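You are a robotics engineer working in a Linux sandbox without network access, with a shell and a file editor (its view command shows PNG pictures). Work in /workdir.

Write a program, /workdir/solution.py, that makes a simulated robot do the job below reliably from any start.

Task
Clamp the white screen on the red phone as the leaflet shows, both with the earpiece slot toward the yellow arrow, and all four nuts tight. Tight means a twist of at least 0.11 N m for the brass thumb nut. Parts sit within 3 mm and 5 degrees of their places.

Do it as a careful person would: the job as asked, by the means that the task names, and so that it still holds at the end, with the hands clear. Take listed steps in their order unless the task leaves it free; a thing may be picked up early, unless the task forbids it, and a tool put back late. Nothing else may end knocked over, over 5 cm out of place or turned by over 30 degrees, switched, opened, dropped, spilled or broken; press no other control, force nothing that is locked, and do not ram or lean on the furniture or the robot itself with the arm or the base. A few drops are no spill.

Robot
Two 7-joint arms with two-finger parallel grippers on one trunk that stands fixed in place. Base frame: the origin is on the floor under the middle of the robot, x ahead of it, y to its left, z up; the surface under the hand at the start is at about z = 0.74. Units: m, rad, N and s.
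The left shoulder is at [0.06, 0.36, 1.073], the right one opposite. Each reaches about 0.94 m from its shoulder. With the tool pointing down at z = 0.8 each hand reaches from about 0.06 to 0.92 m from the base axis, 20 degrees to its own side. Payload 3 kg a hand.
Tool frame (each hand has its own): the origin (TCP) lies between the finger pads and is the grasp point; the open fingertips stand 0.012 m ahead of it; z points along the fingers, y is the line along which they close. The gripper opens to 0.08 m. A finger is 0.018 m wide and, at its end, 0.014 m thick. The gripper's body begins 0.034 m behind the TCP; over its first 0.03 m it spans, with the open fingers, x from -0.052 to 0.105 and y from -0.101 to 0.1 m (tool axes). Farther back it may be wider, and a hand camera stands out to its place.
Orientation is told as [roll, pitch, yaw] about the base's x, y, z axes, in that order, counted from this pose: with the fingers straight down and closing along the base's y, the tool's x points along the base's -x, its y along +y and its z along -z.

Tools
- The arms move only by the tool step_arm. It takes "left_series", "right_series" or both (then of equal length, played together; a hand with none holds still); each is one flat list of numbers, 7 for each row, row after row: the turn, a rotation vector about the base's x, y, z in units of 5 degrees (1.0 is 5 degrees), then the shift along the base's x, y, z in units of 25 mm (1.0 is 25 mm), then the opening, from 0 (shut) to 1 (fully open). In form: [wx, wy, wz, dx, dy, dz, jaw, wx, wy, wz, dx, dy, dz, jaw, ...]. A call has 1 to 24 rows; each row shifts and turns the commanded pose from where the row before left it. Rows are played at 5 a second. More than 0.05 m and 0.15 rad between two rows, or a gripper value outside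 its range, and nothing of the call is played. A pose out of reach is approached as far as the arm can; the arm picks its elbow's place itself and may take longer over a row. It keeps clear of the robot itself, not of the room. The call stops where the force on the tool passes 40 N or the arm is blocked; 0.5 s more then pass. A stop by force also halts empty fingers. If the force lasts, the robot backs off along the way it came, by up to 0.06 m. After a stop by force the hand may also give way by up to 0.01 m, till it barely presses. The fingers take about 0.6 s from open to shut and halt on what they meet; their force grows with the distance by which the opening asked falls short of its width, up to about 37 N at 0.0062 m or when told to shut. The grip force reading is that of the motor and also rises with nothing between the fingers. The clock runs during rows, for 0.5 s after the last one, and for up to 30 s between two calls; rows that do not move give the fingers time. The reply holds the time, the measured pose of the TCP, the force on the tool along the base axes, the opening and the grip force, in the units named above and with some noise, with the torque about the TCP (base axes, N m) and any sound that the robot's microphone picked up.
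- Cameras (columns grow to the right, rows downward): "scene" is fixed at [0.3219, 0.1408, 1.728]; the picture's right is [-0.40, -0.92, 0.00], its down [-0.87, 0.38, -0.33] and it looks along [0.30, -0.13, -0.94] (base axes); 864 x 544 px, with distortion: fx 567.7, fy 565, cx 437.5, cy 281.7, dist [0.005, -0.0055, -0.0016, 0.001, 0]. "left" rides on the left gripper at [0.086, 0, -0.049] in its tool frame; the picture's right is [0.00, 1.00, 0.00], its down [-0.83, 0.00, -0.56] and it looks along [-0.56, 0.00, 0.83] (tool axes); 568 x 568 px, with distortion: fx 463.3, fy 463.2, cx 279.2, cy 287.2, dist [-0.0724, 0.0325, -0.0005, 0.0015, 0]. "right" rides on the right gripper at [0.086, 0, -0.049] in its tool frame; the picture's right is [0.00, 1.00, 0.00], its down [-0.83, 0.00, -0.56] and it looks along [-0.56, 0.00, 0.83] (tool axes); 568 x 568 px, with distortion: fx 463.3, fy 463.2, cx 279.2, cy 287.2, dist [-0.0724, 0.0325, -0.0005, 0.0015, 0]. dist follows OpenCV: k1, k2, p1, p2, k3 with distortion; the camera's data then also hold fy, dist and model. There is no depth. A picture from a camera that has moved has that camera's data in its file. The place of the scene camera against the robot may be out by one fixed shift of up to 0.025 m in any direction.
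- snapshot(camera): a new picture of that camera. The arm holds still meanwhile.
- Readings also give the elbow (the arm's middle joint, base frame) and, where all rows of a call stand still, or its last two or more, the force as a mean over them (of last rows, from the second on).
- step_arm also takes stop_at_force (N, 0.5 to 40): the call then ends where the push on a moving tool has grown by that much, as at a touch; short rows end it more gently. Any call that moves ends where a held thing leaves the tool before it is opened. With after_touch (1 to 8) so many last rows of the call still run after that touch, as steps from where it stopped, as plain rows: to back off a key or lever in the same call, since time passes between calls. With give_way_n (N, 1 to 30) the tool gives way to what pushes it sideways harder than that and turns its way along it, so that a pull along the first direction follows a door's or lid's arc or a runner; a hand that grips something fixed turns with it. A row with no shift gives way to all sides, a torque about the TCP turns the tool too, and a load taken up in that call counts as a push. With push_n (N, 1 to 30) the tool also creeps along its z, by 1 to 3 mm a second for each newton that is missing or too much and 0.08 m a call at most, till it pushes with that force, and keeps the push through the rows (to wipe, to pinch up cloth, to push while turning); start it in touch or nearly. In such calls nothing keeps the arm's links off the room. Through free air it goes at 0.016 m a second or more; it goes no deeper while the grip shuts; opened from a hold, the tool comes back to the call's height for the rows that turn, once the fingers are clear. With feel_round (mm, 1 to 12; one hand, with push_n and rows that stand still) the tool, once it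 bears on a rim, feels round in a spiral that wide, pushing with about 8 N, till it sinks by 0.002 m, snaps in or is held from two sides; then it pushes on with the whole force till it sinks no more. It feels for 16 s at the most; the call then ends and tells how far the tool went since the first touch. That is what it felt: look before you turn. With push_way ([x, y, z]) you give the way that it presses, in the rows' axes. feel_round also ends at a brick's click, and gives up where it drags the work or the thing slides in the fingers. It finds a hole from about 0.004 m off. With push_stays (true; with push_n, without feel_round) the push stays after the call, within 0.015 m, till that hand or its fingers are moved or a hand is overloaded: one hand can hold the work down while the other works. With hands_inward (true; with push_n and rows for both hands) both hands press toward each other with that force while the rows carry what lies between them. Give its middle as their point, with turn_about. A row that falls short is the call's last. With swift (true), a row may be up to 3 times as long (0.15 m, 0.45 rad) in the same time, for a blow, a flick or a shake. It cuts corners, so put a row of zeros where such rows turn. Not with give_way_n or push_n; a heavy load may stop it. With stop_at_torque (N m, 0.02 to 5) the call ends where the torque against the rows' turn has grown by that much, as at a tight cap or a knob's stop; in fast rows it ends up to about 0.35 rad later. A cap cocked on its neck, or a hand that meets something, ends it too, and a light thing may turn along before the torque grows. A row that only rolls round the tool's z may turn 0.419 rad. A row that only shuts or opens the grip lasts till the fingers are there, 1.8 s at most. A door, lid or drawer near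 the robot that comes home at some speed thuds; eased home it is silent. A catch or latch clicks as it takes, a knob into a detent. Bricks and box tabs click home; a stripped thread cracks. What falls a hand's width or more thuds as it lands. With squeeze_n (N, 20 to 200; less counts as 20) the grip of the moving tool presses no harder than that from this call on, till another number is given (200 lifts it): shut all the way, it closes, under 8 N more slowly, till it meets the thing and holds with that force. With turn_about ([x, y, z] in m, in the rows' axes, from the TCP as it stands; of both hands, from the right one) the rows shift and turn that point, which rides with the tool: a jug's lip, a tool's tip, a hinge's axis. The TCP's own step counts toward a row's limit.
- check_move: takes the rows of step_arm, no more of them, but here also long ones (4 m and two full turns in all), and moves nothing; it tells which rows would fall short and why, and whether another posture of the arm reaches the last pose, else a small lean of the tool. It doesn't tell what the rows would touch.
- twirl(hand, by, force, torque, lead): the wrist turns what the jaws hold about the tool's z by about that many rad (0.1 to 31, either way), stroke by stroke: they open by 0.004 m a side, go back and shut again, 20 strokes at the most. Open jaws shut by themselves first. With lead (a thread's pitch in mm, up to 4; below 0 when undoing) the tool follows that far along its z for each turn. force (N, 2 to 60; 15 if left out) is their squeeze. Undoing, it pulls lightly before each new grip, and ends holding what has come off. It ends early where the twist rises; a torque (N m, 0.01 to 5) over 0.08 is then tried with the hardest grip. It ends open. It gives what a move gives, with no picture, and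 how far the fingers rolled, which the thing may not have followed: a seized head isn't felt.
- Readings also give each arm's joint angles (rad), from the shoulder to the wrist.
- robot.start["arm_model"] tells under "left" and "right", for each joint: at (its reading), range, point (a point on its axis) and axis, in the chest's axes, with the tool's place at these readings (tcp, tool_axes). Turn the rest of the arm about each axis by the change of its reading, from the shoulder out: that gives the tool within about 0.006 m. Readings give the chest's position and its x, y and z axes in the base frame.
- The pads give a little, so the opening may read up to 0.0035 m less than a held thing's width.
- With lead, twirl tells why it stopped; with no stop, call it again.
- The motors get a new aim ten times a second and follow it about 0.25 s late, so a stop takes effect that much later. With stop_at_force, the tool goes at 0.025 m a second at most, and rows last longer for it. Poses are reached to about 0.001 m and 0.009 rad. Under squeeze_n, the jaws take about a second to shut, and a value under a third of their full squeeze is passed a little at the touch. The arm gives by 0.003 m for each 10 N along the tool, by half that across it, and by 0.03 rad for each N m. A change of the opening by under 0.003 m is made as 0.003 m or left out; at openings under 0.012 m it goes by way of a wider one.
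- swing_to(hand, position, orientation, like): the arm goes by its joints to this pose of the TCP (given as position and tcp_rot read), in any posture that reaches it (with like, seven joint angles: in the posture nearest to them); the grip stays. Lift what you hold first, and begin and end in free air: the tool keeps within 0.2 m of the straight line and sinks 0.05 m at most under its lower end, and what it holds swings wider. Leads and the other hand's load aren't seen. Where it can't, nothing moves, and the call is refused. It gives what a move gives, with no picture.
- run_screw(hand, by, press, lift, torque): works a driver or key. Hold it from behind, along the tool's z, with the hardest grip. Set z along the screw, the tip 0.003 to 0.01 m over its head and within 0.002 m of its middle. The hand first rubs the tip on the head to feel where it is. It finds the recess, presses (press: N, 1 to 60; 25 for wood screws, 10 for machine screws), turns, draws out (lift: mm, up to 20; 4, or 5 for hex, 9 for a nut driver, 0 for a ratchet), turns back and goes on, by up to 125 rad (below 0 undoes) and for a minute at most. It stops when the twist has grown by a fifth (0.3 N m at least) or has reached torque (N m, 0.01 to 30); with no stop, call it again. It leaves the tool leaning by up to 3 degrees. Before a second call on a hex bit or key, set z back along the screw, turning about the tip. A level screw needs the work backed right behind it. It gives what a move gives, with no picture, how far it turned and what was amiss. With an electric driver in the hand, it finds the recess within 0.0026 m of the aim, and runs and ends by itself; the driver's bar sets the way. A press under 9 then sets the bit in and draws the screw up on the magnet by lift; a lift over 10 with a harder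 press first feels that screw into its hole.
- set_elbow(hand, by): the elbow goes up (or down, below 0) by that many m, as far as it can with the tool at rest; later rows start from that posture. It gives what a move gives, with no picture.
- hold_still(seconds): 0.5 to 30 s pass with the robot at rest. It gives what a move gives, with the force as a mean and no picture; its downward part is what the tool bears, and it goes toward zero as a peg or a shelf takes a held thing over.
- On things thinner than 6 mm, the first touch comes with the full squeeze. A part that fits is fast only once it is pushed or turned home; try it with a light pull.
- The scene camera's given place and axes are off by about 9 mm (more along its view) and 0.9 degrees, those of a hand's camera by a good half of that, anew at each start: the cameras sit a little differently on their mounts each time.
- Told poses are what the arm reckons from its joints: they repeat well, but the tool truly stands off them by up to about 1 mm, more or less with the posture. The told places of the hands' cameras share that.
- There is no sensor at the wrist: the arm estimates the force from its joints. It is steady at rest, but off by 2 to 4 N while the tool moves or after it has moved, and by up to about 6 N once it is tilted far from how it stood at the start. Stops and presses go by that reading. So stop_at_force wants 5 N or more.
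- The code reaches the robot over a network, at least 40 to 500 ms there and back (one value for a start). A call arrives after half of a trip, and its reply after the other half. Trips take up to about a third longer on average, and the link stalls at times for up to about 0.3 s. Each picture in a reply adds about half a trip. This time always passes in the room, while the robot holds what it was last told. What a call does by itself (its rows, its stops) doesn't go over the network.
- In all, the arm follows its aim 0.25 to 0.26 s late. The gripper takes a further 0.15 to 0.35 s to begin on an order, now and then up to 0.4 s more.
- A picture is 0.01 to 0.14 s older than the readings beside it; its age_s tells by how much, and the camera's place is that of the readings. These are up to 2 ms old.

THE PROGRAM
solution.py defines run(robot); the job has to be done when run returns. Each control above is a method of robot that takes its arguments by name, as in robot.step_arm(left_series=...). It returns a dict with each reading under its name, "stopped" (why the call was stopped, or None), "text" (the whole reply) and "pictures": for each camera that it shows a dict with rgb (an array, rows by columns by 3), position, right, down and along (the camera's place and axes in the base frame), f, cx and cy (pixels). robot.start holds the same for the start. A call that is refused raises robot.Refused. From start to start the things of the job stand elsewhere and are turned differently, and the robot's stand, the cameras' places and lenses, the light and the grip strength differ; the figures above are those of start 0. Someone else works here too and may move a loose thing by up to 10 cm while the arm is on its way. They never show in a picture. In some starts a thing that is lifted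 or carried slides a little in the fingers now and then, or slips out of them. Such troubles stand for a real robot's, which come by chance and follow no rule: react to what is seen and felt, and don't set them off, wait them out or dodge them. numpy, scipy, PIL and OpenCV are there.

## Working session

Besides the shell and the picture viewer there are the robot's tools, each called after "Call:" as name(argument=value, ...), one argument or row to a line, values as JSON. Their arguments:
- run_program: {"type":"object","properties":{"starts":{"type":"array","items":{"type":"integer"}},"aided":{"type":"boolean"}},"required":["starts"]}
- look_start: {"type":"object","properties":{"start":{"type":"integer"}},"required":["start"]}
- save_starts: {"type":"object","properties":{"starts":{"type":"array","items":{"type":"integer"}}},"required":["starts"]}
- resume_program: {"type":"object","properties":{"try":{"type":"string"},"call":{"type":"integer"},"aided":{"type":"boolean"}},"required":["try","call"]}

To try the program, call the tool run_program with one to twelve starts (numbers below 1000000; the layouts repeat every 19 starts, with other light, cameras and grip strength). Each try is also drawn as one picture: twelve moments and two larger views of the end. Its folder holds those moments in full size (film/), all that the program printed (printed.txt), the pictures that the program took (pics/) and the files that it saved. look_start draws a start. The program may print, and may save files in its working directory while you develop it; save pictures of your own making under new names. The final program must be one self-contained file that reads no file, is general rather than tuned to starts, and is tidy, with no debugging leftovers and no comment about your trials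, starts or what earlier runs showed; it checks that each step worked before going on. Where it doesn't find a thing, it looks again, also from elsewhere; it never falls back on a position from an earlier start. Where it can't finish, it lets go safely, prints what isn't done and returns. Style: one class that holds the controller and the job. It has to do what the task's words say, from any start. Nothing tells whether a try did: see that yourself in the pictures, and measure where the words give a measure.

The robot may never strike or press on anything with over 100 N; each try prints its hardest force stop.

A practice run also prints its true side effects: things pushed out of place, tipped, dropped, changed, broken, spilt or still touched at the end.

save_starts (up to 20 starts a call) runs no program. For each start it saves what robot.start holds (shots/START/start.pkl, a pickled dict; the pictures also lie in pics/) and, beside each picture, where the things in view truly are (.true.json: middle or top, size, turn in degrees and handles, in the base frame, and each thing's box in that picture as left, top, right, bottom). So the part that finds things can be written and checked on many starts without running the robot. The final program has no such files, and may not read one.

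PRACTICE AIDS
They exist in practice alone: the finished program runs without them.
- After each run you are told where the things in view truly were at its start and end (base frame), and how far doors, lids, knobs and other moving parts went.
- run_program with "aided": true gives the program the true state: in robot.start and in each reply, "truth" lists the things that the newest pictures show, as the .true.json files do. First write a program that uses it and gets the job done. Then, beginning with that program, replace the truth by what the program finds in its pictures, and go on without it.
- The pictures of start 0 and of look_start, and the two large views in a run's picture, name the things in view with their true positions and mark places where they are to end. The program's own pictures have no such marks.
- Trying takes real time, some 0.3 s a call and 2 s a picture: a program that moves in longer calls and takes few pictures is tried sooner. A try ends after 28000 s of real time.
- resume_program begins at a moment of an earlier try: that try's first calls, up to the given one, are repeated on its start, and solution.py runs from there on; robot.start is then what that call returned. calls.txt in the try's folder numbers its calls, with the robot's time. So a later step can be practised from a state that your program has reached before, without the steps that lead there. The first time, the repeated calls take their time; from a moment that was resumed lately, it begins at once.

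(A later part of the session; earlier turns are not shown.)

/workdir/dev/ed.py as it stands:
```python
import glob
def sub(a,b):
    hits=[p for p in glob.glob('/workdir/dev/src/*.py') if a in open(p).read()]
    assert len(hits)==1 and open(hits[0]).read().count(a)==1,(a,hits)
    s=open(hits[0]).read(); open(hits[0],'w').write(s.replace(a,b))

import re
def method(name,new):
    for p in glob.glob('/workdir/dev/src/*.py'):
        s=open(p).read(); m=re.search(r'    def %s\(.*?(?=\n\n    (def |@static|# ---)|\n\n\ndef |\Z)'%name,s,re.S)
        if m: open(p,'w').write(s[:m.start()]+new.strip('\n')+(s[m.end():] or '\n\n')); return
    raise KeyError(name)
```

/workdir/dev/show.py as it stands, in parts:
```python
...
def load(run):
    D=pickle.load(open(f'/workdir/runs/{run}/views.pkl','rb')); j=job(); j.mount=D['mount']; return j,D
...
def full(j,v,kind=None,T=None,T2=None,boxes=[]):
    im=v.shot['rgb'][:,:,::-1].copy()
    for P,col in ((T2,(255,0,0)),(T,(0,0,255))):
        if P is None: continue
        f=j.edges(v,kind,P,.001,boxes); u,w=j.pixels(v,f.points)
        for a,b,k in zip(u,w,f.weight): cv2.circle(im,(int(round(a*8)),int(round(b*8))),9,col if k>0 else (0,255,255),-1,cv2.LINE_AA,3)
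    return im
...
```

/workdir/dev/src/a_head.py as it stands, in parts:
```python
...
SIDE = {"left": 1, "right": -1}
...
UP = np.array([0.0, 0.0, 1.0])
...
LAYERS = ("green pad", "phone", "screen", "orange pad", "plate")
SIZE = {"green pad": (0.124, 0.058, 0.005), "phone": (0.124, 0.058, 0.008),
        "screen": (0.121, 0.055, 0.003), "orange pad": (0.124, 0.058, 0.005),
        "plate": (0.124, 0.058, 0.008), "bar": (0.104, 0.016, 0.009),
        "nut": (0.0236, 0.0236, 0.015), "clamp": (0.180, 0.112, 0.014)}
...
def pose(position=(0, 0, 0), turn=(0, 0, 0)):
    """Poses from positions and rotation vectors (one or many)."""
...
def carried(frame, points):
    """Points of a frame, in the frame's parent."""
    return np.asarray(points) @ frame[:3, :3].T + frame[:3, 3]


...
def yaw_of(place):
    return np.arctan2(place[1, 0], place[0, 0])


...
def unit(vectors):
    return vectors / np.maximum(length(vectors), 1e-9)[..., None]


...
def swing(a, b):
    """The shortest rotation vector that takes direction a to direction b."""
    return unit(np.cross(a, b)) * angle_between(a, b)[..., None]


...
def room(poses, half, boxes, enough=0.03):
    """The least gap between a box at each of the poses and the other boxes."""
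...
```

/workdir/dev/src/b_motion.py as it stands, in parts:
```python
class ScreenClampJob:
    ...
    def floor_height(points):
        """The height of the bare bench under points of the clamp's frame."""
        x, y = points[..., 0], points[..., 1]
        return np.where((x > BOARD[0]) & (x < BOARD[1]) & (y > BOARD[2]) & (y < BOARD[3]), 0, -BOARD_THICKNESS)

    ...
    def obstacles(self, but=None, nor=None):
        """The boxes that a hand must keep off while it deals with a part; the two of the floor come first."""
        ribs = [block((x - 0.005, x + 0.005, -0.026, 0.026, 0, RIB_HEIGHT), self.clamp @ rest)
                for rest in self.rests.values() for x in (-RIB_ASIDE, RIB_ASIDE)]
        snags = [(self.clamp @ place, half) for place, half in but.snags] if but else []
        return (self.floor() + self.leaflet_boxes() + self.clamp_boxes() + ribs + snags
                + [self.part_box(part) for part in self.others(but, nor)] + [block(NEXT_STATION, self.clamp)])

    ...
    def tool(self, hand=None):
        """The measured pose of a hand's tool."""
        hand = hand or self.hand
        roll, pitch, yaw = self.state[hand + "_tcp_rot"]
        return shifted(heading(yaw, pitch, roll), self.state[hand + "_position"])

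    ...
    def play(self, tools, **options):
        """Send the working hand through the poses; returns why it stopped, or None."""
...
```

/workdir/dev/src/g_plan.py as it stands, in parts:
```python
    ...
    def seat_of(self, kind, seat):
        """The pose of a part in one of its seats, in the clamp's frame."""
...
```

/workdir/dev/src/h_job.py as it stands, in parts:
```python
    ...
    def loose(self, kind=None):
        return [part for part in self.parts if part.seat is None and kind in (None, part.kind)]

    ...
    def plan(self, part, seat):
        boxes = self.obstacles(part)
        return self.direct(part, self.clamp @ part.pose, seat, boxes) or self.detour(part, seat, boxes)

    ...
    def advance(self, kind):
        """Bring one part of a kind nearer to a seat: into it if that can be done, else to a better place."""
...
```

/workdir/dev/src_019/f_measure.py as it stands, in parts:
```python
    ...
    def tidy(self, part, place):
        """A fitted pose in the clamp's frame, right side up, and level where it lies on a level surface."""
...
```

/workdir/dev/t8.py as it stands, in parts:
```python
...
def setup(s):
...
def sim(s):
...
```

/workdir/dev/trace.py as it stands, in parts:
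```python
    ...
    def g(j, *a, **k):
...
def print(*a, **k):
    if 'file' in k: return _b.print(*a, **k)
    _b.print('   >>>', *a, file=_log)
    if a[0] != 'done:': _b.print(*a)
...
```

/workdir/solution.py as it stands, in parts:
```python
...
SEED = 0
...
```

View /workdir/dev/m1.png

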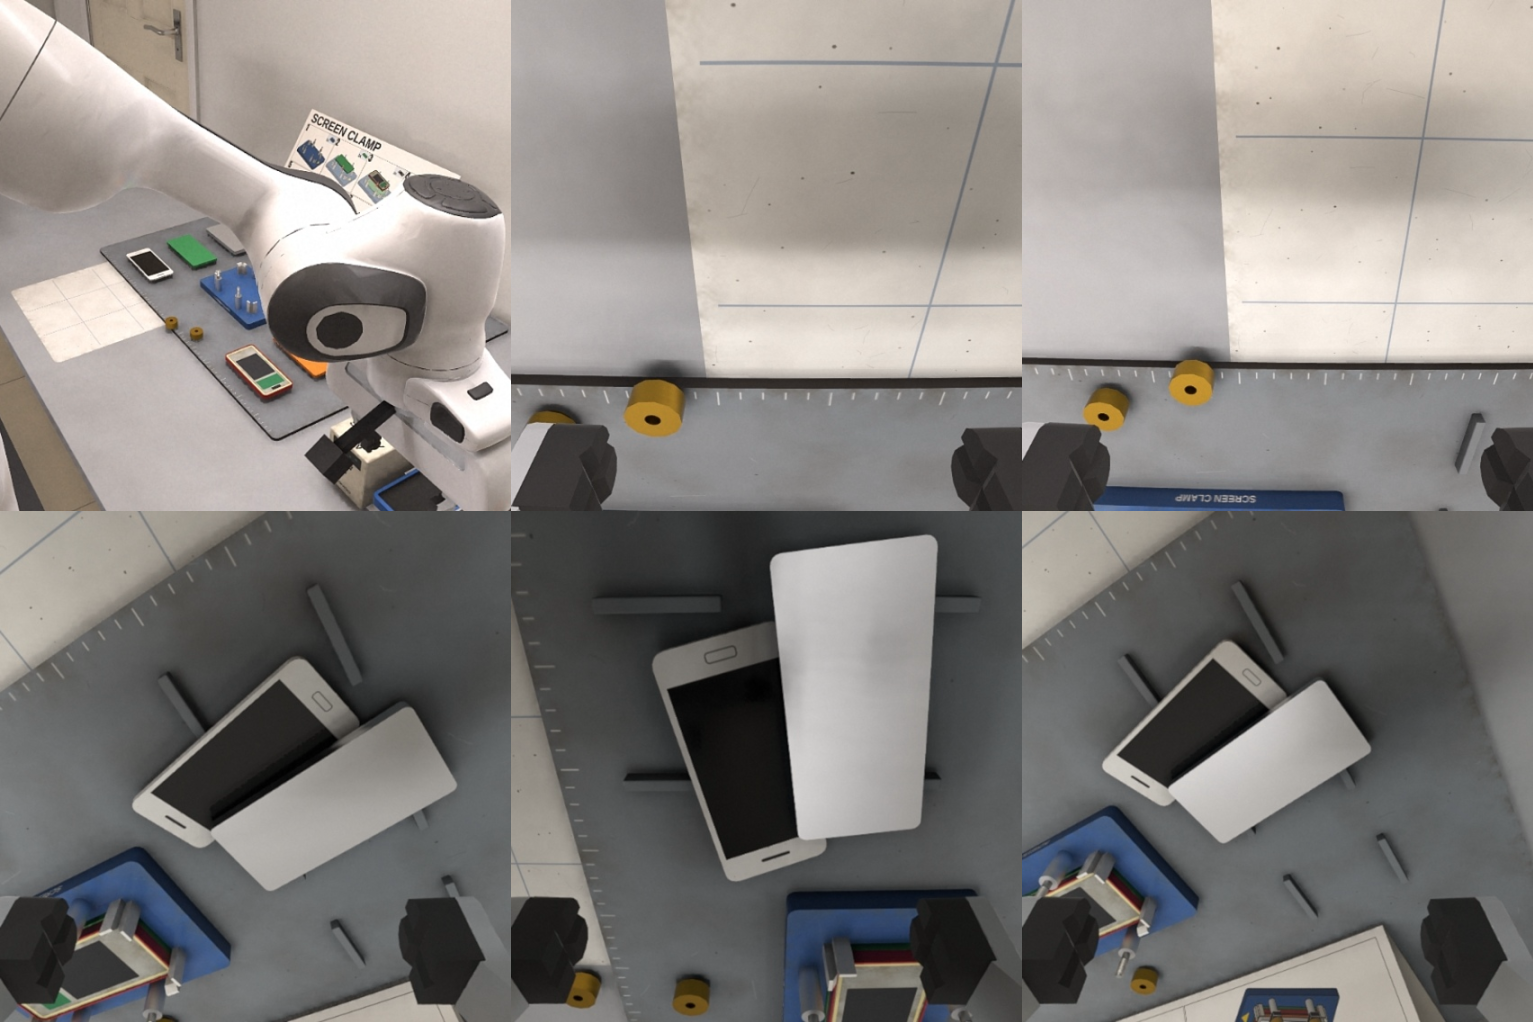

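```bash
cd /workdir; cat dev/t18.py; cat dev/truth.py; python3 - <<'EOF'
import pickle,glob,numpy as np
np.set_printoptions(precision=2,suppress=True)
P={}
for f in glob.glob('shots/*/start.pkl'):
    s=pickle.load(open(f,'rb'))['pictures']['scene']; P[int(f.split('/')[1])]=np.array(s['position'])
for f in glob.glob('runs/02*_start*/views.pkl')+glob.glob('runs/01[69]*_start*/views.pkl'):
    v=pickle.load(open(f,'rb'))['views']
    if v and v[0]['camera']=='scene': P[int(f.split('start')[1].split('/')[0])]=np.array(v[0]['shot']['position'])
print(' '.join(f'{k}:{P[k]}' for k in sorted(P)))
EOF
```

```text
# coverage of the planner for dropped nuts and bars
exec(open('/workdir/dev/t8.py').read().split("def sim(")[0])
def low_set(j,kind,L,boxes):
    P=j.clamp@L
    if kind=='nut':
        pts=carried(L,j.outlines['nut'][:,0]); c=L[:2,3]
        top=.043 if abs(c[0])<.062 and abs(c[1])<.029 else .014 if abs(c[0])<.09 and abs(c[1])<.056 else float(j.floor_height(L[:3,3]))
        L=shifted(L,(top-pts[:,2].min())*UP)
        pts=carried(j.clamp@L,j.outlines['nut'][:,0]); 
        return L if room(pose(pts),np.zeros(3)+1e-5,boxes).min()>-.0005 else None
    P=pose((*P[:2,3],j.clamp[2,3]+.06),turn_of(P)); P=shifted(P,-gap_under(kind,P,boxes,.07)*UP)
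    if gap_under('nut',pose(P[:3,3]+(.0075-SIZE[kind][2]/2)*UP),boxes)>.005 : return None
    return np.linalg.inv(j.clamp)@P if room(shifted(P,.0005*UP)[None],np.array(SIZE[kind])/2,boxes)[0]>-.0003 and P[2,3]<j.clamp[2,3]+.06 else None
def trial(s,kind,rng):
    j=setup(s); log=[]
    n=rng.integers(COUNT[kind]); k=0
    for p in j.parts:
        if p.kind in LAYERS: p.seat=0
    for kk in ('bar','nut'):
        for i,p in enumerate([p for p in j.parts if p.kind==kk]):
            if kk=='bar' and kind=='nut' or kk==kind and i<n: p.seat=i
    for p in j.parts:
        if p.seat is not None: p.pose=j.seat_of(p.kind,p.seat)
    part=j.loose(kind)[0]; j.parts=[p for p in j.parts if p is part or p.kind!=kind or p.seat is not None]; boxes=j.obstacles(part)
    while 1:
        xy=rng.uniform((-.15,-.12),(.15,.135)) if rng.random()<.6 else rng.uniform((-.09,-.056),(.09,.056))
        if kind=='nut':
            tilt=rng.choice([0,np.pi/2,np.pi]); L=pose((*xy,0),rng.uniform(0,6.3)*UP*(tilt==np.pi/2))@pose(turn=(0,tilt,0))
        else:
            tilt=rng.choice([0,0,0,np.pi/2]); L=pose((*xy,0),(np.pi/2+rng.normal()*.6)*UP)@pose(turn=(tilt,0,0))
        L=low_set(j,kind,L,boxes)
        if L is not None: break
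    part.pose=L; head=f"{s} {kind} n{n} at {np.round(L[:3,3]*1000)} yaw{np.degrees(yaw_of(L) if kind=='bar' else np.arctan2(L[1,2],L[0,2])):.0f} tilt{np.degrees(tilt):.0f}"
    j.use=lambda h: setattr(j,'hand',h); j.measure=lambda p: None
    def carry(part,plan):
        j.hand=plan.take.hand; g=plan.goal.local; L=g.pose.copy(); t=angle_between(L[:3,2],UP)
        log.append(('seat' if g.seat is not None else f'put{np.degrees(t):.0f}')+f'({plan.cost:.0f})')
        if g.seat is None:
            if part.kind=="nut" and .6<t<1.2: L=pose(L[:3,3],np.arctan2(L[1,2],L[0,2])*UP)@pose(turn=(0,.72,0)); L[2,3]=j.floor_height(L[:3,3])+.0103
            elif part.kind=="nut" and t>1:
                L=pose(L[:3,3],np.arctan2(L[1,2],L[0,2])*UP)@pose(turn=(0,np.pi/2 if t<2.3 else np.pi,0)); L[2,3]=j.floor_height(L[:3,3])+(.0118 if t<2.3 else .0075)
            else: L=pose((*L[:2,3],j.floor_height(L[:3,3])+SIZE[part.kind][2]/2),yaw_of(L)*UP*(part.kind!='nut'))
        part.pose=L; part.seat=g.seat
    def slide(part,plan):
        log.append(f'slide{np.round(plan.way@j.clamp[:3,:2]*1000)}'+'f'*int(plan.follows)); P=shifted(j.clamp@part.pose,plan.way); P=shifted(P,-gap_under(part.kind,P,j.obstacles(part),.06)*UP); part.pose=np.linalg.inv(j.clamp)@P
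    j.slide=slide; j.carry_out=carry; j.seated=lambda p: True
    t0=time.process_time()
    try:
        for _ in range(7):
            if part.seat is None: j.advance(kind)
        ok=part.seat is not None
    except RuntimeError as e: ok=False
    print('ok  ' if ok else 'FAIL',head,' '.join(log),f'{time.process_time()-t0:.0f}s',flush=True)
if __name__=='__main__':
    rng=np.random.default_rng(int(sys.argv[2]))
    for i in range(int(sys.argv[3])): trial(int(rng.choice([0,2,2,3,8,5,1,18,0,6])),sys.argv[1],rng)
import json,os,re
CL={**{k:(.669,0) for k in (0,4,7,10,11)},**{k:(.669,.05) for k in (2,6,9,13,14,15,16,17)},3:(.669,.1),8:(.669,-.05),12:(.669,-.05),5:(.719,0),1:(.769,.15),18:(.769,.1)}
NAMES={'green rubber pad':'green pad','red phone body':'phone','white phone screen':'screen','orange rubber pad':'orange pad','aluminium pressure plate':'plate','black clamp bar':'bar','brass thumb nut':'nut'}
def layout(s):
    s%=19; T={}
    for ss in [x for x in list(range(23))+[37,39,1001,1002] if x%19==s]:
        for c in ('scene','left','right'):
            for t in json.load(open(f'/workdir/shots/{ss}/pics/000_{c}.true.json'))['things']:
                if t['name'] in NAMES: T[(t['name'],tuple(round(x,2) for x in t['centre'][:2]))]=dict(t,kind=NAMES[t['name']])
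    return CL[s],list(T.values())
def start_number(): return int(re.search(r'start(\d+)',os.getcwd()).group(1))
if __name__=='__main__': print([len(layout(s)[1]) for s in range(19)])
0:[0.32 0.14 1.73] 1:[ 0.26 -0.46  1.72] 2:[0.42 0.01 1.75] 3:[0.43 0.22 1.71] 4:[0.41 0.17 1.74] 5:[ 0.46 -0.04  1.77] 6:[0.37 0.11 1.75] 7:[0.26 0.13 1.7 ] 8:[ 0.27 -0.01  1.72] 9:[0.36 0.1  1.77] 10:[0.22 0.   1.71] 11:[ 0.29 -0.27  2.03] 12:[ 0.43 -0.11  1.76] 13:[0.35 0.02 1.74] 14:[0.4  0.22 1.74] 15:[0.35 0.1  1.73] 16:[0.42 0.14 1.71] 17:[0.38 0.03 1.78] 18:[0.5  0.21 1.76] 19:[ 0.4  -0.03  1.75] 20:[0.36 0.11 1.84] 21:[0.37 0.07 1.74] 22:[0.43 0.08 1.72] 23:[ 0.41 -0.04  1.77] 24:[0.45 0.26 1.71] 26:[0.26 0.02 1.71] 27:[ 0.28 -0.31  2.06] 29:[0.38 0.13 1.75] 30:[0.4  0.07 1.75] 32:[0.35 0.06 1.75] 35:[0.39 0.18 1.7 ] 37:[0.45 0.09 1.76] 39:[0.52 0.12 1.73] 40:[ 0.4  -0.19  1.72] 51:[0.28 0.21 1.74] 101:[ 0.39 -0.01  1.75] 104:[ 0.04 -0.91  1.52] 105:[0.42 0.02 1.77] 106:[0.32 0.1  1.69] 107:[ 0.39 -0.28  1.71] 110:[0.27 0.06 1.71] 112:[ 0.19 -0.04  1.73] 1001:[0.39 0.09 1.75] 1002:[0.41 0.19 1.75]
```

```bash
cd /workdir; cat dev/src/d_fit.py dev/src/e_spot.py dev/src/a2_shapes.py
```

```text
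    def pixels(self, view, points):
        eye, shot = self.eye(view), view.shot
        local = (points - eye[:3, 3]) @ eye[:3, :3]
        x, y = np.moveaxis(np.clip(local[..., :2] / np.maximum(local[..., 2:], 1e-3), -1.5, 1.5), -1, 0)
        k1, k2, p1, p2, k3 = shot.get("dist", np.zeros(5))
        r = x * x + y * y
        gain = 1 + r * (k1 + r * (k2 + r * k3))
        u = shot["f"] * (x * gain + 2 * p1 * x * y + p2 * (r + 2 * x * x)) + shot["cx"]
        v = shot.get("fy", shot["f"]) * (y * gain + p1 * (r + 2 * y * y) + 2 * p2 * x * y) + shot["cy"]
        return u.astype("f4"), v.astype("f4")

    def colours(self, view, points):
        """The picture's log colours at a grid of points; nan outside the picture."""
        return cv2.remap(view.image, *self.pixels(view, points), cv2.INTER_LINEAR, borderValue=(np.nan,) * 3)

    def edges(self, view, kind, place, reach, boxes):
        """For each visible edge point of a thing: how far off the picture shows an edge."""
        eye = self.eye(view)[:3, 3]
        model = self.outlines[kind]
        local = carried(np.linalg.inv(place), eye)
        sight = unit(local - model[:, 0])
        one, two = dot(sight, model[:, 2]), dot(sight, model[:, 3])
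        bend = dot(model[:, 2], model[:, 3])
        crease = (np.minimum(one, two) > 0) & (bend < 0.999)
        keep = (np.maximum(one, two) > 0.02) & ~(crease & (bend > 0.5))
        if kind == "nut":
            waist = COLLAR_HEIGHT - SIZE["nut"][2] / 2
            passes = model[:, 0] + sight * ((waist - model[:, 0, 2]) / np.maximum(sight[:, 2], 1e-3))[:, None]
            keep &= (model[:, 0, 2] > waist - 1e-4) | (length(passes[:, :2]) > SIZE["nut"][0] / 2 + 0.0005)
        keep[0] |= not keep.any()
        points, tangents = carried(place, model[keep, 0]), model[keep, 1] @ place[:3, :3].T
        across = unit(np.cross(points - eye, tangents))
        pixel = length(points - eye) / view.shot["f"]
        span = int(min(reach / np.median(pixel), 80)) + 3
        steps = np.arange(-span, span + 1)
        profile = self.colours(view, points[:, None] + (steps * pixel[:, None])[..., None] * across[:, None])
        slope = length(profile[:, 2:] - profile[:, :-2])
        seen = np.isfinite(slope[:, span - 3:span + 2]).all(1) & ~blocked(eye, points, view.fingers + boxes)
        slope = np.nan_to_num(slope)
        before, here, after = slope[:, :-2], slope[:, 1:-1], slope[:, 2:]
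        clear = (here >= before) * (here > after) * np.maximum(here - 0.02, 0) / (here + 0.08)
        best = np.argmax(clear * np.exp(-0.5 * (steps[2:-2] / (0.7 * span)) ** 2), 1)
        at = np.arange(len(best)), best
        fine = 0.5 * (after[at] - before[at]) / np.maximum(2 * here[at] - before[at] - after[at], 1e-6)
        return SimpleNamespace(points=points, across=across, pixel=pixel, clear=clear[at],
                               offset=steps[2:-2][best] + np.clip(fine, -0.5, 0.5),
                               weight=np.where(crease[keep], 0.4, 1.0) * seen)

    def fit(self, kind, guess, views, leeway, reaches, boxes, lens_leeway=(1e-7,) * 6):
        """Draw a thing's outline onto the edges in the views; returns its pose and how well it fits.

        The leeway says how far it may turn about, and shift along, its own axes.
        With a lens leeway, the place of the views' camera is corrected as well.
        """
        place, camera = guess, views[0].camera
        stiffness = 1 / np.array([*leeway, *lens_leeway]) ** 2
        for reach in reaches:
            found = [self.edges(view, kind, place, reach, boxes) for view in views]
            slopes = np.vstack([
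                np.hstack([sign * np.hstack([np.cross(f.points - frame[:3, 3], f.across) @ frame[:3, :3],
                                             f.across @ frame[:3, :3]])
                           for sign, frame in ((1, place), (-1, self.eye(view)))]) / f.pixel[:, None]
                for f, view in zip(found, views)])
            offset = np.concatenate([f.offset for f in found])
            weight = np.concatenate([f.weight * f.clear for f in found])
            scale = max(0.3 * reach / np.median(found[0].pixel), 0.7)
            gone = np.linalg.inv(guess) @ place
            lens = self.lens[camera] if max(lens_leeway) > 1e-6 else np.eye(4)
            pull = stiffness * np.concatenate([turn_of(gone), gone[:3, 3], turn_of(lens), lens[:3, 3]])
            step = np.zeros(12)
            for widen in (3, 2, 1, 1):
                trust = weight / (1 + ((offset - slopes @ step) / (widen * scale)) ** 2) / (2 * scale) ** 2
                step = np.linalg.solve(slopes.T @ (slopes * trust[:, None]) + np.diag(stiffness),
                                       slopes.T @ (trust * offset) - pull)
            place = place @ pose(step[3:6], step[:3])
            self.lens[camera] = self.lens[camera] @ pose(step[9:], step[6:9])
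        return place, self.support(kind, place, views, boxes)

    def support(self, kind, place, views, boxes):
        """The share of a thing's outline that the views bear out."""
        found = [self.edges(view, kind, place, 0.0006, boxes) for view in views]
        borne = sum(np.sum(f.weight * f.clear * np.exp(-0.5 * (f.offset / (0.8 + 0.0003 / f.pixel)) ** 2))
                    for f in found)
        return borne / (sum(f.weight.sum() for f in found) + 10)

    def spot(self, view, kind, centre, half, boxes, count=1):
        """Search a level patch for a kind of thing; returns the best (score, pose) pairs."""
        cell = 0.002
        xs, ys = (np.arange(-h, h, cell) for h in half)
        grid = centre + np.stack([*np.meshgrid(xs, ys), np.zeros((len(ys), len(xs)))], -1)
        tints = self.colours(view, grid) @ TO_TINTS
        hidden = blocked(self.eye(view)[:3, 3], grid.reshape(-1, 3), view.fingers + boxes)
        valid = np.isfinite(tints).all(2) & ~hidden.reshape(grid.shape[:2])
        if valid.sum() < 100:
            return []
        tints = np.where(valid[..., None], tints - np.median(tints[valid], 0), 0).astype("f4") * stress_of(kind)
        if kind == "bar":
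            filled = np.where(valid, tints[..., 0], -2).astype("f4")
            tints[..., 0] = -cv2.morphologyEx(filled, cv2.MORPH_BLACKHAT, np.ones((17, 17))) * valid
        size, border = np.array(SIZE[kind][:2]) / 2, 0.025 if kind == "clamp" else 0.009
        extent = int(length(size + border) / cell) + 1
        x, y = np.meshgrid(*[np.arange(-extent, extent + 1) * cell] * 2)
        best, yaws = np.zeros(valid.shape), np.zeros(valid.shape)
        for yaw in np.arange(1 if kind == "nut" else 24) * np.pi / 24:
            pattern, window = template(kind, x * np.cos(yaw) + y * np.sin(yaw), y * np.cos(yaw) - x * np.sin(yaw), border)
            match = sum(cv2.filter2D(tints[..., c], -1, pattern[..., c]) for c in range(3))
            energy = (cv2.filter2D(dot(tints, tints), -1, window)
                      - np.sum(cv2.filter2D(tints, -1, window) ** 2, 2) / window.sum())
            power = np.sum(pattern ** 2)
            score = valid * match / np.sqrt(power * (np.maximum(energy, 0) + 0.04 * power))
            yaws[score > best] = yaw
            best = np.maximum(best, score)
        found = []
        for _ in range(count):
            at = np.unravel_index(np.argmax(best), best.shape)
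            place = pose(grid[at], yaws[at] * UP)
            found.append((best[at], place))
            local = np.abs(carried(np.linalg.inv(place), grid)[..., :2])
            best = best * np.any(local > size + (0.8 * size[0], 0.006), -1)
        return found

    def home_in(self, kind, hit, views):
        """From a hit in the first view: the pose, at any height and lean, whose colours all views match best."""
        half = np.array(SIZE[kind][:2]) / 2 + 0.008
        x, y = (self.chance.uniform(-1, 1, (400, 2)) * half).T
        pattern, window = template(kind, x, y, 0.008)
        pattern, points = pattern[window > 0], np.stack([x, y, 0 * x])[:, window > 0]
        power = np.mean(pattern ** 2)
        lean = {"nut": (0, 0, 0), "bar": (0, 0.25, 0.12)}.get(kind, (0.25, 0.2, 0.15))
        spread = np.diag(np.array([0.005, 0.005, 0.005, *lean]) ** 2)
        sight = unit(hit[:3, 3] - self.eye(views[0])[:3, 3])
        spread[:3, :3] += 0.02 ** 2 * np.outer(sight, sight)
        mean = np.zeros(6)
        for count in (1500,) * 3 + (500,) * 9:
            steps = self.chance.multivariate_normal(mean, spread, count)
            places = shifted(hit @ pose(turn=steps[:, 3:]), steps[:, :3])
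            grid = (places[:, :3, :3] @ points + places[:, :3, 3:]).transpose(0, 2, 1)
            score = 0
            for view in views:
                tints = self.colours(view, grid) @ TO_TINTS * stress_of(kind)
                tints = np.nan_to_num(tints - np.nan_to_num(tints).sum(1, keepdims=True)
                                      / (np.isfinite(tints).sum(1, keepdims=True) + 1e-6))
                score += np.mean(tints * pattern, (1, 2)) / np.sqrt(power * (np.mean(tints ** 2, (1, 2)) + 0.04 * power))
            best = steps[np.argsort(-score)[:40]]
            mean, spread = best.mean(0), 0.8 * np.cov(best.T) + 0.25 * spread
        return shifted(hit @ pose(turn=mean[3:]), mean[:3]) @ pose(-0.4 * SIZE[kind][2] * UP)

    def likeness(self, kind, place, views, boxes):
        """1 if all views show the colours of a kind of part at a pose; less if one is blind to it or they don't."""
        inner = np.array(SIZE[kind]) / 2 * ((0.9, 0.85, 1) if kind in LAYERS else (0.7, 0.4, 0))
        points = carried(place, inner * list(product(np.linspace(-1, 1, 24), np.linspace(-1, 1, 9), (1,))))
        shown = []
        for view in views:
            tints = (self.colours(view, points[None])[0] - view.grey) @ TO_TINTS
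            shown.append(tints[np.isfinite(tints).all(1) & ~blocked(self.eye(view)[:3, 3], points, view.fingers + boxes)])
        light, red, yellow = np.vstack(shown).T
        if len(light) < 40:
            return 0.5
        shares = np.mean([(red < -0.2) & (yellow > 0.1), (red > 0) & (yellow > 0.4),
                          (light < -0.17) & (np.abs(red) < 0.17) & (np.abs(yellow) < 0.22)], 1)
        least, most = SHARES[kind]
        if np.any((shares < least) | (shares > most)):
            return 0.5
        return 1.0 if min(map(len, shown)) > 30 else 0.7

    def front_forward(self, kind, place, views):
        """The pose, turned end for end if the views show the thing's front at its back."""
        if kind not in FRONT_MARK:
            return place
        x, tint = FRONT_MARK[kind]
        top = SIZE[kind][2] * (1 if kind == "clamp" else 0.5)
        patch = list(product((-0.002, -0.001, 0, 0.001, 0.002), (-0.004, -0.002, 0, 0.002, 0.004)))
        points = carried(place, [[(end * x + dx, dy, top) for dx, dy in patch] for end in (1, -1)])
        marks = np.array([self.colours(view, points) @ TO_TINTS @ tint for view in views])
        marks = np.sort(marks)[..., -len(patch) // 3:].mean(2)
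        return place if np.nansum(marks[:, 0] - marks[:, 1]) >= 0 else place @ pose(turn=np.pi * UP)

def stress_of(kind):
    """How much each tint counts in telling a thing: brightness little, where colour will do."""
    return np.array([1 if any(tint[0] for *_, tint in LOOKS[kind]) else 0.2, 1, 1], "f4")


def template(kind, x, y, border):
    """A thing's tints, less their mean, at points of its top's plane, and which points lie on it or its border."""
    half = np.array(SIZE[kind]) / 2
    u, v = (np.hypot(x, y),) * 2 if kind == "nut" else (np.abs(x), np.abs(y))
    window = ((u < half[0] + border) & (v < half[1] + border)).astype("f4")
    pattern = np.zeros(x.shape + (3,), "f4")
    for inset_x, inset_y, tint in LOOKS[kind]:
        pattern[(u < half[0] - inset_x) & (v < half[1] - inset_y)] = tint * stress_of(kind)
    return (pattern - pattern[window > 0].mean(0)) * window[..., None], window


def outline(kind):
    """Points on a thing's edges, each with its tangent and the normals of its two faces."""
    rows = []
    half = np.array(SIZE[kind]) / 2

    def line(a, b, one=UP, two=UP, spacing=0.005):
        a, b = np.array(a, float), np.array(b, float)
        count = max(int(length(b - a) / spacing), 2)
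        rows.extend((a + (b - a) * (i + 0.5) / count, unit(b - a), one, two) for i in range(count))

    def polygon(corners, z):
        for a, b in zip(corners, corners[1:] + corners[:1]):
            line((*a, z), (*b, z), spacing=0.004)

    def ring(centre, radius, face, count, wall=True):
        for angle in np.arange(count) * 2 * np.pi / count:
            out = np.array([np.cos(angle), np.sin(angle), 0])
            rows.append((centre + radius * out, np.cross(UP, out), face * UP, out if wall else face * UP))

    def wall(centre, radius, heights):
        for angle, z in product(np.arange(24) * np.pi / 12, heights):
            one, out, two = (np.array([np.cos(a), np.sin(a), 0]) for a in angle + np.array([-1, 0, 1]) * np.pi / 24)
            rows.append((centre + radius * out + z * UP, UP, one, two))

    if kind == "nut":
        waist = COLLAR_HEIGHT - half[2]
        ring(half[2] * UP, half[0], 1, 24)
        ring(waist * UP, half[0], -1, 24)
        wall(0 * UP, half[0], np.linspace(waist + 0.002, half[2] - 0.002, 3))
        ring(-half[2] * UP, COLLAR_RADIUS, -1, 16)
        wall(0 * UP, COLLAR_RADIUS, (waist - 0.002,))
        for face in (1, -1):
            ring(face * half[2] * UP, 0.0032, face, 12, wall=False)
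        return np.array(rows)

    middle = half[2] * UP if kind == "clamp" else 0 * UP
    rounded = 0.001 if kind == "bar" else 0.008
    axes = np.eye(3)
    for run, one, two in ((0, 1, 2), (1, 0, 2), (2, 0, 1))[:3 if kind == "bar" else 2]:
        for a, b in product((-1, 1), repeat=2):
            centre = middle + a * half[one] * axes[one] + b * half[two] * axes[two]
            way = (half[run] - rounded) * axes[run]
            line(centre - way, centre + way, a * axes[one], b * axes[two], 0.007 if run == 0 else 0.002)
    if kind == "bar":
        for x, face in product((-0.042, 0.042), (1, -1)):
            ring(np.array([x, 0, face * half[2]]), 0.004, face, 16, wall=False)
    if kind == "clamp":
        for x, y in STUDS:
            ring(np.array([x, y, SHOULDER_TOP]), 0.0065, 1, 16, wall=False)
    for x0, x1, y in MARKINGS.get(kind, ()):
        polygon([(x0, -y), (x1, -y), (x1, y), (x0, y)], half[2])
    return np.array(rows)
```

```bash
cd /workdir; sed -n '1,/^def sim/p' dev/t8.py; nproc; python3 - <<'EOF'
import sys; sys.path.insert(0,'/workdir/dev')
from ed import sub
sub('''            self.play(self.tool() @ pose(turn=np.outer(np.arange(1, 9) * -0.13 * np.sign(wrist), UP)))''',
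'''            back = 0.13 * np.sign(wrist) * SIDE[self.hand]
            self.play(self.tool() @ pose(turn=np.outer(back * np.arange(1, 9), UP)))''')
EOF
grep -h "twirl -> (22" runs/021_start{13,4,2,7}/trace.txt | sed 's/.*twirl -> //' | cut -c1-130 | head -24
```

```text
exec(open('/workdir/dev/off.py').read())
import resource
def setup(s):
    j=job(); c,T=truth.layout(s); C0=pose((c[0],c[1],.746),(0,0,-np.pi/2)); j.clamp=C0
    for t in T:
        k=t['kind']; P=pose(t['centre'],(0,0,np.radians(t['yaw']+(90 if k=='bar' else 0)))); L=np.linalg.inv(C0)@P
        if t['tilt']:
            a=np.radians(t['tilt'])
            if k=='nut':
                out=(0,-1,0) if abs(L[1,3]+.17)<abs(abs(L[0,3])-.34) else (np.sign(L[0,3]),0,0)
                L=pose(L[:3,3],np.cross(UP,out)*a)
            else: L=max((L@pose(turn=(g*a,0,0)) for g in (1,-1)),key=lambda Q: room((C0@Q)[None],np.array(SIZE[k])/2,j.floor())[0])
        p=SimpleNamespace(kind=k,measured=True,seat=None,hold=None,pose=L,snags=[]); j.parts.append(p)
        if k in LAYERS: j.note_rest(p)
        p.pose=j.tidy(p,C0@L)
    return j
def desc(j,plan):
    t=plan.take; a=j.posture(t.hand,t.tool); g=plan.goal.local
    return f"{t.hand[0]} c{plan.cost:.1f} lean{np.degrees(length(a.lean)):.0f} sl{1000*np.abs(np.linalg.inv(t.hold)[0,3]):.0f} sk{np.degrees(t.askew):.0f} gap{1000*t.gap:.0f}"+('' if g.seat is not None else f" ->{np.round(g.pose[:2,3],2)} t{np.degrees(angle_between(g.pose[:3,2],UP)):.0f}")
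def sim(s):
2
(22, 0.06, 15) (17.279, False) strokes None j7 1.051 right tool [-36.4, -43.0, 67.8] yaw-113.4  gap 0.035 F[-1.5, -0.1, -0.3] 
(22, 0.06, 15) (11.345, False) strokes 6 j7 -0.061 right tool [-35.0, -43.4, 67.1] yaw-42.4  gap 0.037 F[-3.2, -0.6, 0.3] 
(22, 0.06, 15) (5.76, True) strokes 8 j7 -0.332 right tool [-35.3, -43.4, 66.2] yaw-25.2  gap 0.0349 F[-0.8, -0.1, -0.3] TWIST
(22, 0.06, 15) (13.107, False) strokes None j7 0.901 right tool [36.3, 40.6, 70.3] yaw-112.5  gap 0.037 F[-2.3, -1.0, 0.6] 
(22, 0.06, 15) (13.614, False) strokes None j7 0.908 right tool [35.6, 41.2, 68.7] yaw-113.0  gap 0.037 F[-1.1, 0.3, 0.3] 
(22, 0.06, 15) (8.29, True) strokes 5 j7 -0.922 right tool [37.3, 40.9, 66.5] yaw1.4  gap 0.0368 F[-0.6, 0.0, -1.0] TWIST
(22, 0.06, 15) (17.104, False) strokes None j7 -3.643 left tool [37.6, -43.2, 71.0] yaw-7.6  gap 0.0349 F[0.8, 0.6, 0.9] 
(22, 0.06, 15) (12.235, False) strokes None j7 -3.644 left tool [34.2, -42.4, 68.2] yaw-7.8  gap 0.037 F[2.4, -0.7, -1.4] 
(22, 0.06, 15) (4.206, True) strokes 6 j7 -1.286 left tool [35.5, -42.9, 66.8] yaw135.6  gap 0.037 F[2.0, -0.7, 1.4] TWIST
(22, 0.06, 15) (13.806, False) strokes None j7 -3.649 left tool [-36.1, 41.0, 71.5] yaw5.4  gap 0.0349 F[0.4, 0.0, 0.1] 
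(22, 0.06, 15) (15.359, False) strokes None j7 -3.644 left tool [-37.6, 41.3, 70.0] yaw4.9  gap 0.0368 F[0.9, -1.4, 0.3] 
(22, 0.06, 15) (4.66, True) strokes 4 j7 -1.194 left tool [-36.5, 41.3, 67.7] yaw152.4 z[-0.02, 0.01, -1.0] gap 0.035 F[2.2, 1.3, 
(22, 0.06, 15) (16.232, False) strokes None j7 0.972 right tool [-36.0, -42.9, 70.4] yaw-112.4  gap 0.0348 F[1.4, -0.5, -1.0] 
(22, 0.06, 15) (11.502, False) strokes 6 j7 0.026 right tool [-35.6, -43.1, 68.0] yaw-51.4  gap 0.0367 F[0.9, -0.9, -0.4] 
(22, 0.06, 15) (6.842, True) strokes 7 j7 -0.087 right tool [-35.3, -43.1, 67.0] yaw-44.2  gap 0.0348 F[0.8, -0.2, -1.7] TWIST
(22, 0.06, 15) (14.312, False) strokes 7 j7 0.03 right tool [36.1, 40.9, 71.5] yaw-60.9  gap 0.037 F[1.8, 0.7, -1.9] 
(22, 0.06, 15) (14.678, False) strokes None j7 0.99 right tool [35.3, 40.7, 69.5] yaw-121.4 z[0.02, -0.0, -1.0] gap 0.0357 F[0.7, 
(22, 0.06, 15) (5.603, True) strokes 6 j7 0.346 right tool [36.3, 40.4, 66.9] yaw-80.9 z[0.02, -0.01, -1.0] gap 0.0367 F[0.7, 0.4,
(22, 0.06, 15) (16.581, False) strokes None j7 1.114 right tool [35.6, -42.6, 70.6] yaw-131.3  gap 0.0357 F[1.6, -0.2, -1.2] 
(22, 0.06, 15) (7.522, False) strokes 10 j7 -1.442 right tool [36.7, -43.3, 69.3] yaw37.0  gap 0.036 F[1.9, -0.1, -1.3] 
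(22, 0.06, 15) (10.716, True) strokes 10 j7 -0.204 right tool [36.5, -43.0, 67.6] yaw-41.5  gap 0.0357 F[1.4, 0.2, -1.9] TWIST
(22, 0.06, 15) (16.93, False) strokes None j7 -3.644 left tool [-37.3, 41.4, 71.2] yaw3.9  gap 0.0348 F[2.3, 3.2, 1.4] 
(22, 0.06, 15) (12.235, False) strokes None j7 -3.643 left tool [-36.8, 41.1, 66.7] yaw4.4  gap 0.0357 F[1.7, 1.4, -1.1] 
(22, 0.06, 15) (4.241, True) strokes 6 j7 -1.216 left tool [-37.1, 40.7, 67.5] yaw151.9 z[0.02, -0.02, -1.0] gap 0.0348 F[0.3, 3.0
```

```bash
cd /workdir; cat > dev/t19.py <<'EOF'
# coverage of the planner for dropped layers: python3 dev/t19.py SEED N [only]
exec(open('/workdir/dev/t8.py').read().split("def sim(")[0])
from scipy.optimize import linprog
def tops(j,pts,boxes):
    H=np.full(len(pts),-1.)
    for f,h in boxes:
        s=(np.c_[pts,np.full(len(pts),1.2)]-f[:3,3])@f[:3,:3]; w=-f[2,:3]+1e-12
        a,b=(-h-s)/w,(h-s)/w; e,l=np.minimum(a,b).max(1),np.maximum(a,b).min(1)
        H=np.where(e<l,np.maximum(H,1.2-e),H)
    return H
def rest(j,part,xy,yaw):
    h=np.array(SIZE[part.kind])/2; boxes=j.obstacles(part); P=j.clamp@pose((*xy,0),yaw*UP)
    u,v=[x.ravel() for x in np.meshgrid(np.linspace(-h[0],h[0],63),np.linspace(-h[1],h[1],30))]
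    H=tops(j,carried(P,np.c_[u,v,0*u])[:,:2],boxes[:2]+boxes[4:])
    r=linprog([1,0,0],A_ub=-np.c_[0*u+1,u,v],b_ub=-H,bounds=[(None,None)]*3).x
    n=unit(np.array([-r[1],-r[2],1])); Q=pose((*P[:2,3],r[0]),yaw_of(P)*UP)@pose(turn=swing(UP,n))@pose(h[2]*UP)
    if n[2]<.8 or room(Q[None],h,boxes[2:4])[0]<0: return None
    return np.linalg.inv(j.clamp)@Q
def drop(j,part,rng,start,path):
    while 1:
        k=rng.integers(len(path)-1); t=rng.random(); xy=path[k]*(1-t)+path[k+1]*t+rng.normal(size=2)*.012
        L=rest(j,part,xy,start+rng.normal()*.25)
        if L is not None: return L
def trial(i,seed):
    rng=np.random.default_rng([seed,i]); s=int(rng.integers(19)); j=setup(s); log=[]; kind=LAYERS[rng.integers(5)]
    for p in j.parts:
        if p.kind in LAYERS[:LAYERS.index(kind)]: p.seat=0; p.pose=j.seat_of(p.kind,0)
    part=j.loose(kind)[0]; a=part.pose[:2,3]; g=np.array([np.sign(a[0])*.16,0]); j.hand='left' if a[0]<0 else 'right'
    path=[a,g,g*0] if kind!='plate' else [a,np.array([-.15,-.23]),np.array([-.16,0]),g*0]
    if rng.random()<.5: path=path[:2]
    L=part.pose=drop(j,part,rng,0.,path); L=part.pose=j.tidy(part,j.clamp@L)
    head=f"#{i} L{s} {kind} at {np.round(L[:3,3]*1000)} yaw{np.degrees(yaw_of(L)):.0f} n{np.round(L[:2,2],2)}"
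    j.use=lambda h: setattr(j,'hand',h); j.measure=lambda p: None
    def carry(p,plan):
        j.hand=plan.take.hand; g=plan.goal.local; L=g.pose.copy()
        log.append(('' if p is part else p.kind+':')+('seat' if g.seat is not None else 'put')+f'({plan.cost:.0f})')
        if g.seat is None:
            if p.kind in LAYERS and rng.random()<.15: L=drop(j,p,rng,yaw_of(p.pose),[p.pose[:2,3],L[:2,3]]); log.append('slip')
            else: L=pose((*L[:2,3],j.floor_height(L[:3,3])+SIZE[p.kind][2]/2),yaw_of(L)*UP)
        p.pose=L; p.seat=g.seat
    def slide(p,plan):
        w=plan.way@j.clamp[:3,:2]; log.append(f'slide{np.round(w*1000)}'+'f'*int(plan.follows))
        L=rest(j,p,p.pose[:2,3]+w,yaw_of(p.pose))
        if L is not None: p.pose=j.tidy(p,j.clamp@L)
    j.slide=slide; j.carry_out=carry; j.seated=lambda p: True
    t0=time.process_time(); fails=0
    for j.attempts in range(1,13):
        try:
            if part.seat is None: j.advance(kind)
        except RuntimeError as e: log.append('x')
    print('ok  ' if part.seat is not None else 'FAIL',head,' '.join(log),f'{time.process_time()-t0:.0f}s',flush=True); return j,part
if __name__=='__main__':
    for i in map(int,sys.argv[3:]) if sys.argv[3:] else range(int(sys.argv[2])): trial(i,int(sys.argv[1]))
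EOF
export OMP_NUM_THREADS=1 OPENBLAS_NUM_THREADS=1; (timeout 500 python3 dev/t19.py 1 150 > /tmp/c1.txt 2>&1 & timeout 500 python3 dev/t19.py 2 150 > /tmp/c2.txt 2>&1; wait); cat /tmp/c1.txt /tmp/c2.txt | grep -c "^ok"; cat /tmp/c1.txt /tmp/c2.txt | grep -v "^ok" | cut -c1-200
```

```text
293
FAIL #45 L2 screen at [-187.  -75.    8.] yaw-3 n[0.01 0.22] nut:put(0) plate:put(1) plate:put(1) plate:put(-0) plate:put(0) nut:put(1) plate:put(0) plate:put(0) plate:put(0) slip plate:put(1) plate:p
FAIL #60 L5 screen at [-167.  -43.    8.] yaw-9 n[-0.04 -0.23] plate:put(1) slip x x x x x x x x x x x 7s
FAIL #79 L5 screen at [-184.  -72.    7.] yaw-4 n[0.01 0.21] nut:put(0) plate:put(1) plate:put(1) slip plate:put(0) plate:put(1) plate:put(1) slip plate:put(-0) plate:put(0) nut:put(0) nut:put(0) nut:
FAIL #121 L3 green pad at [-189.   21.    9.] yaw-4 n[-0.   0.2] x x x x x x x x x x x x 6s
FAIL #128 L13 phone at [200. -77.  11.] yaw-5 n[0.   0.19] x x x x x x x x x x x x 5s
FAIL #26 L8 screen at [-164.  -41.    8.] yaw-20 n[-0.08 -0.23] plate:put(1) nut:put(-0) nut:put(-0) nut:put(-0) nut:put(-0) nut:put(0) nut:put(0) nut:put(0) nut:put(1) nut:put(0) nut:put(0) nut:put(0
FAIL #77 L17 phone at [189. -84.  12.] yaw-2 n[0.   0.25] x x x x x x x x x x x x 6s
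```

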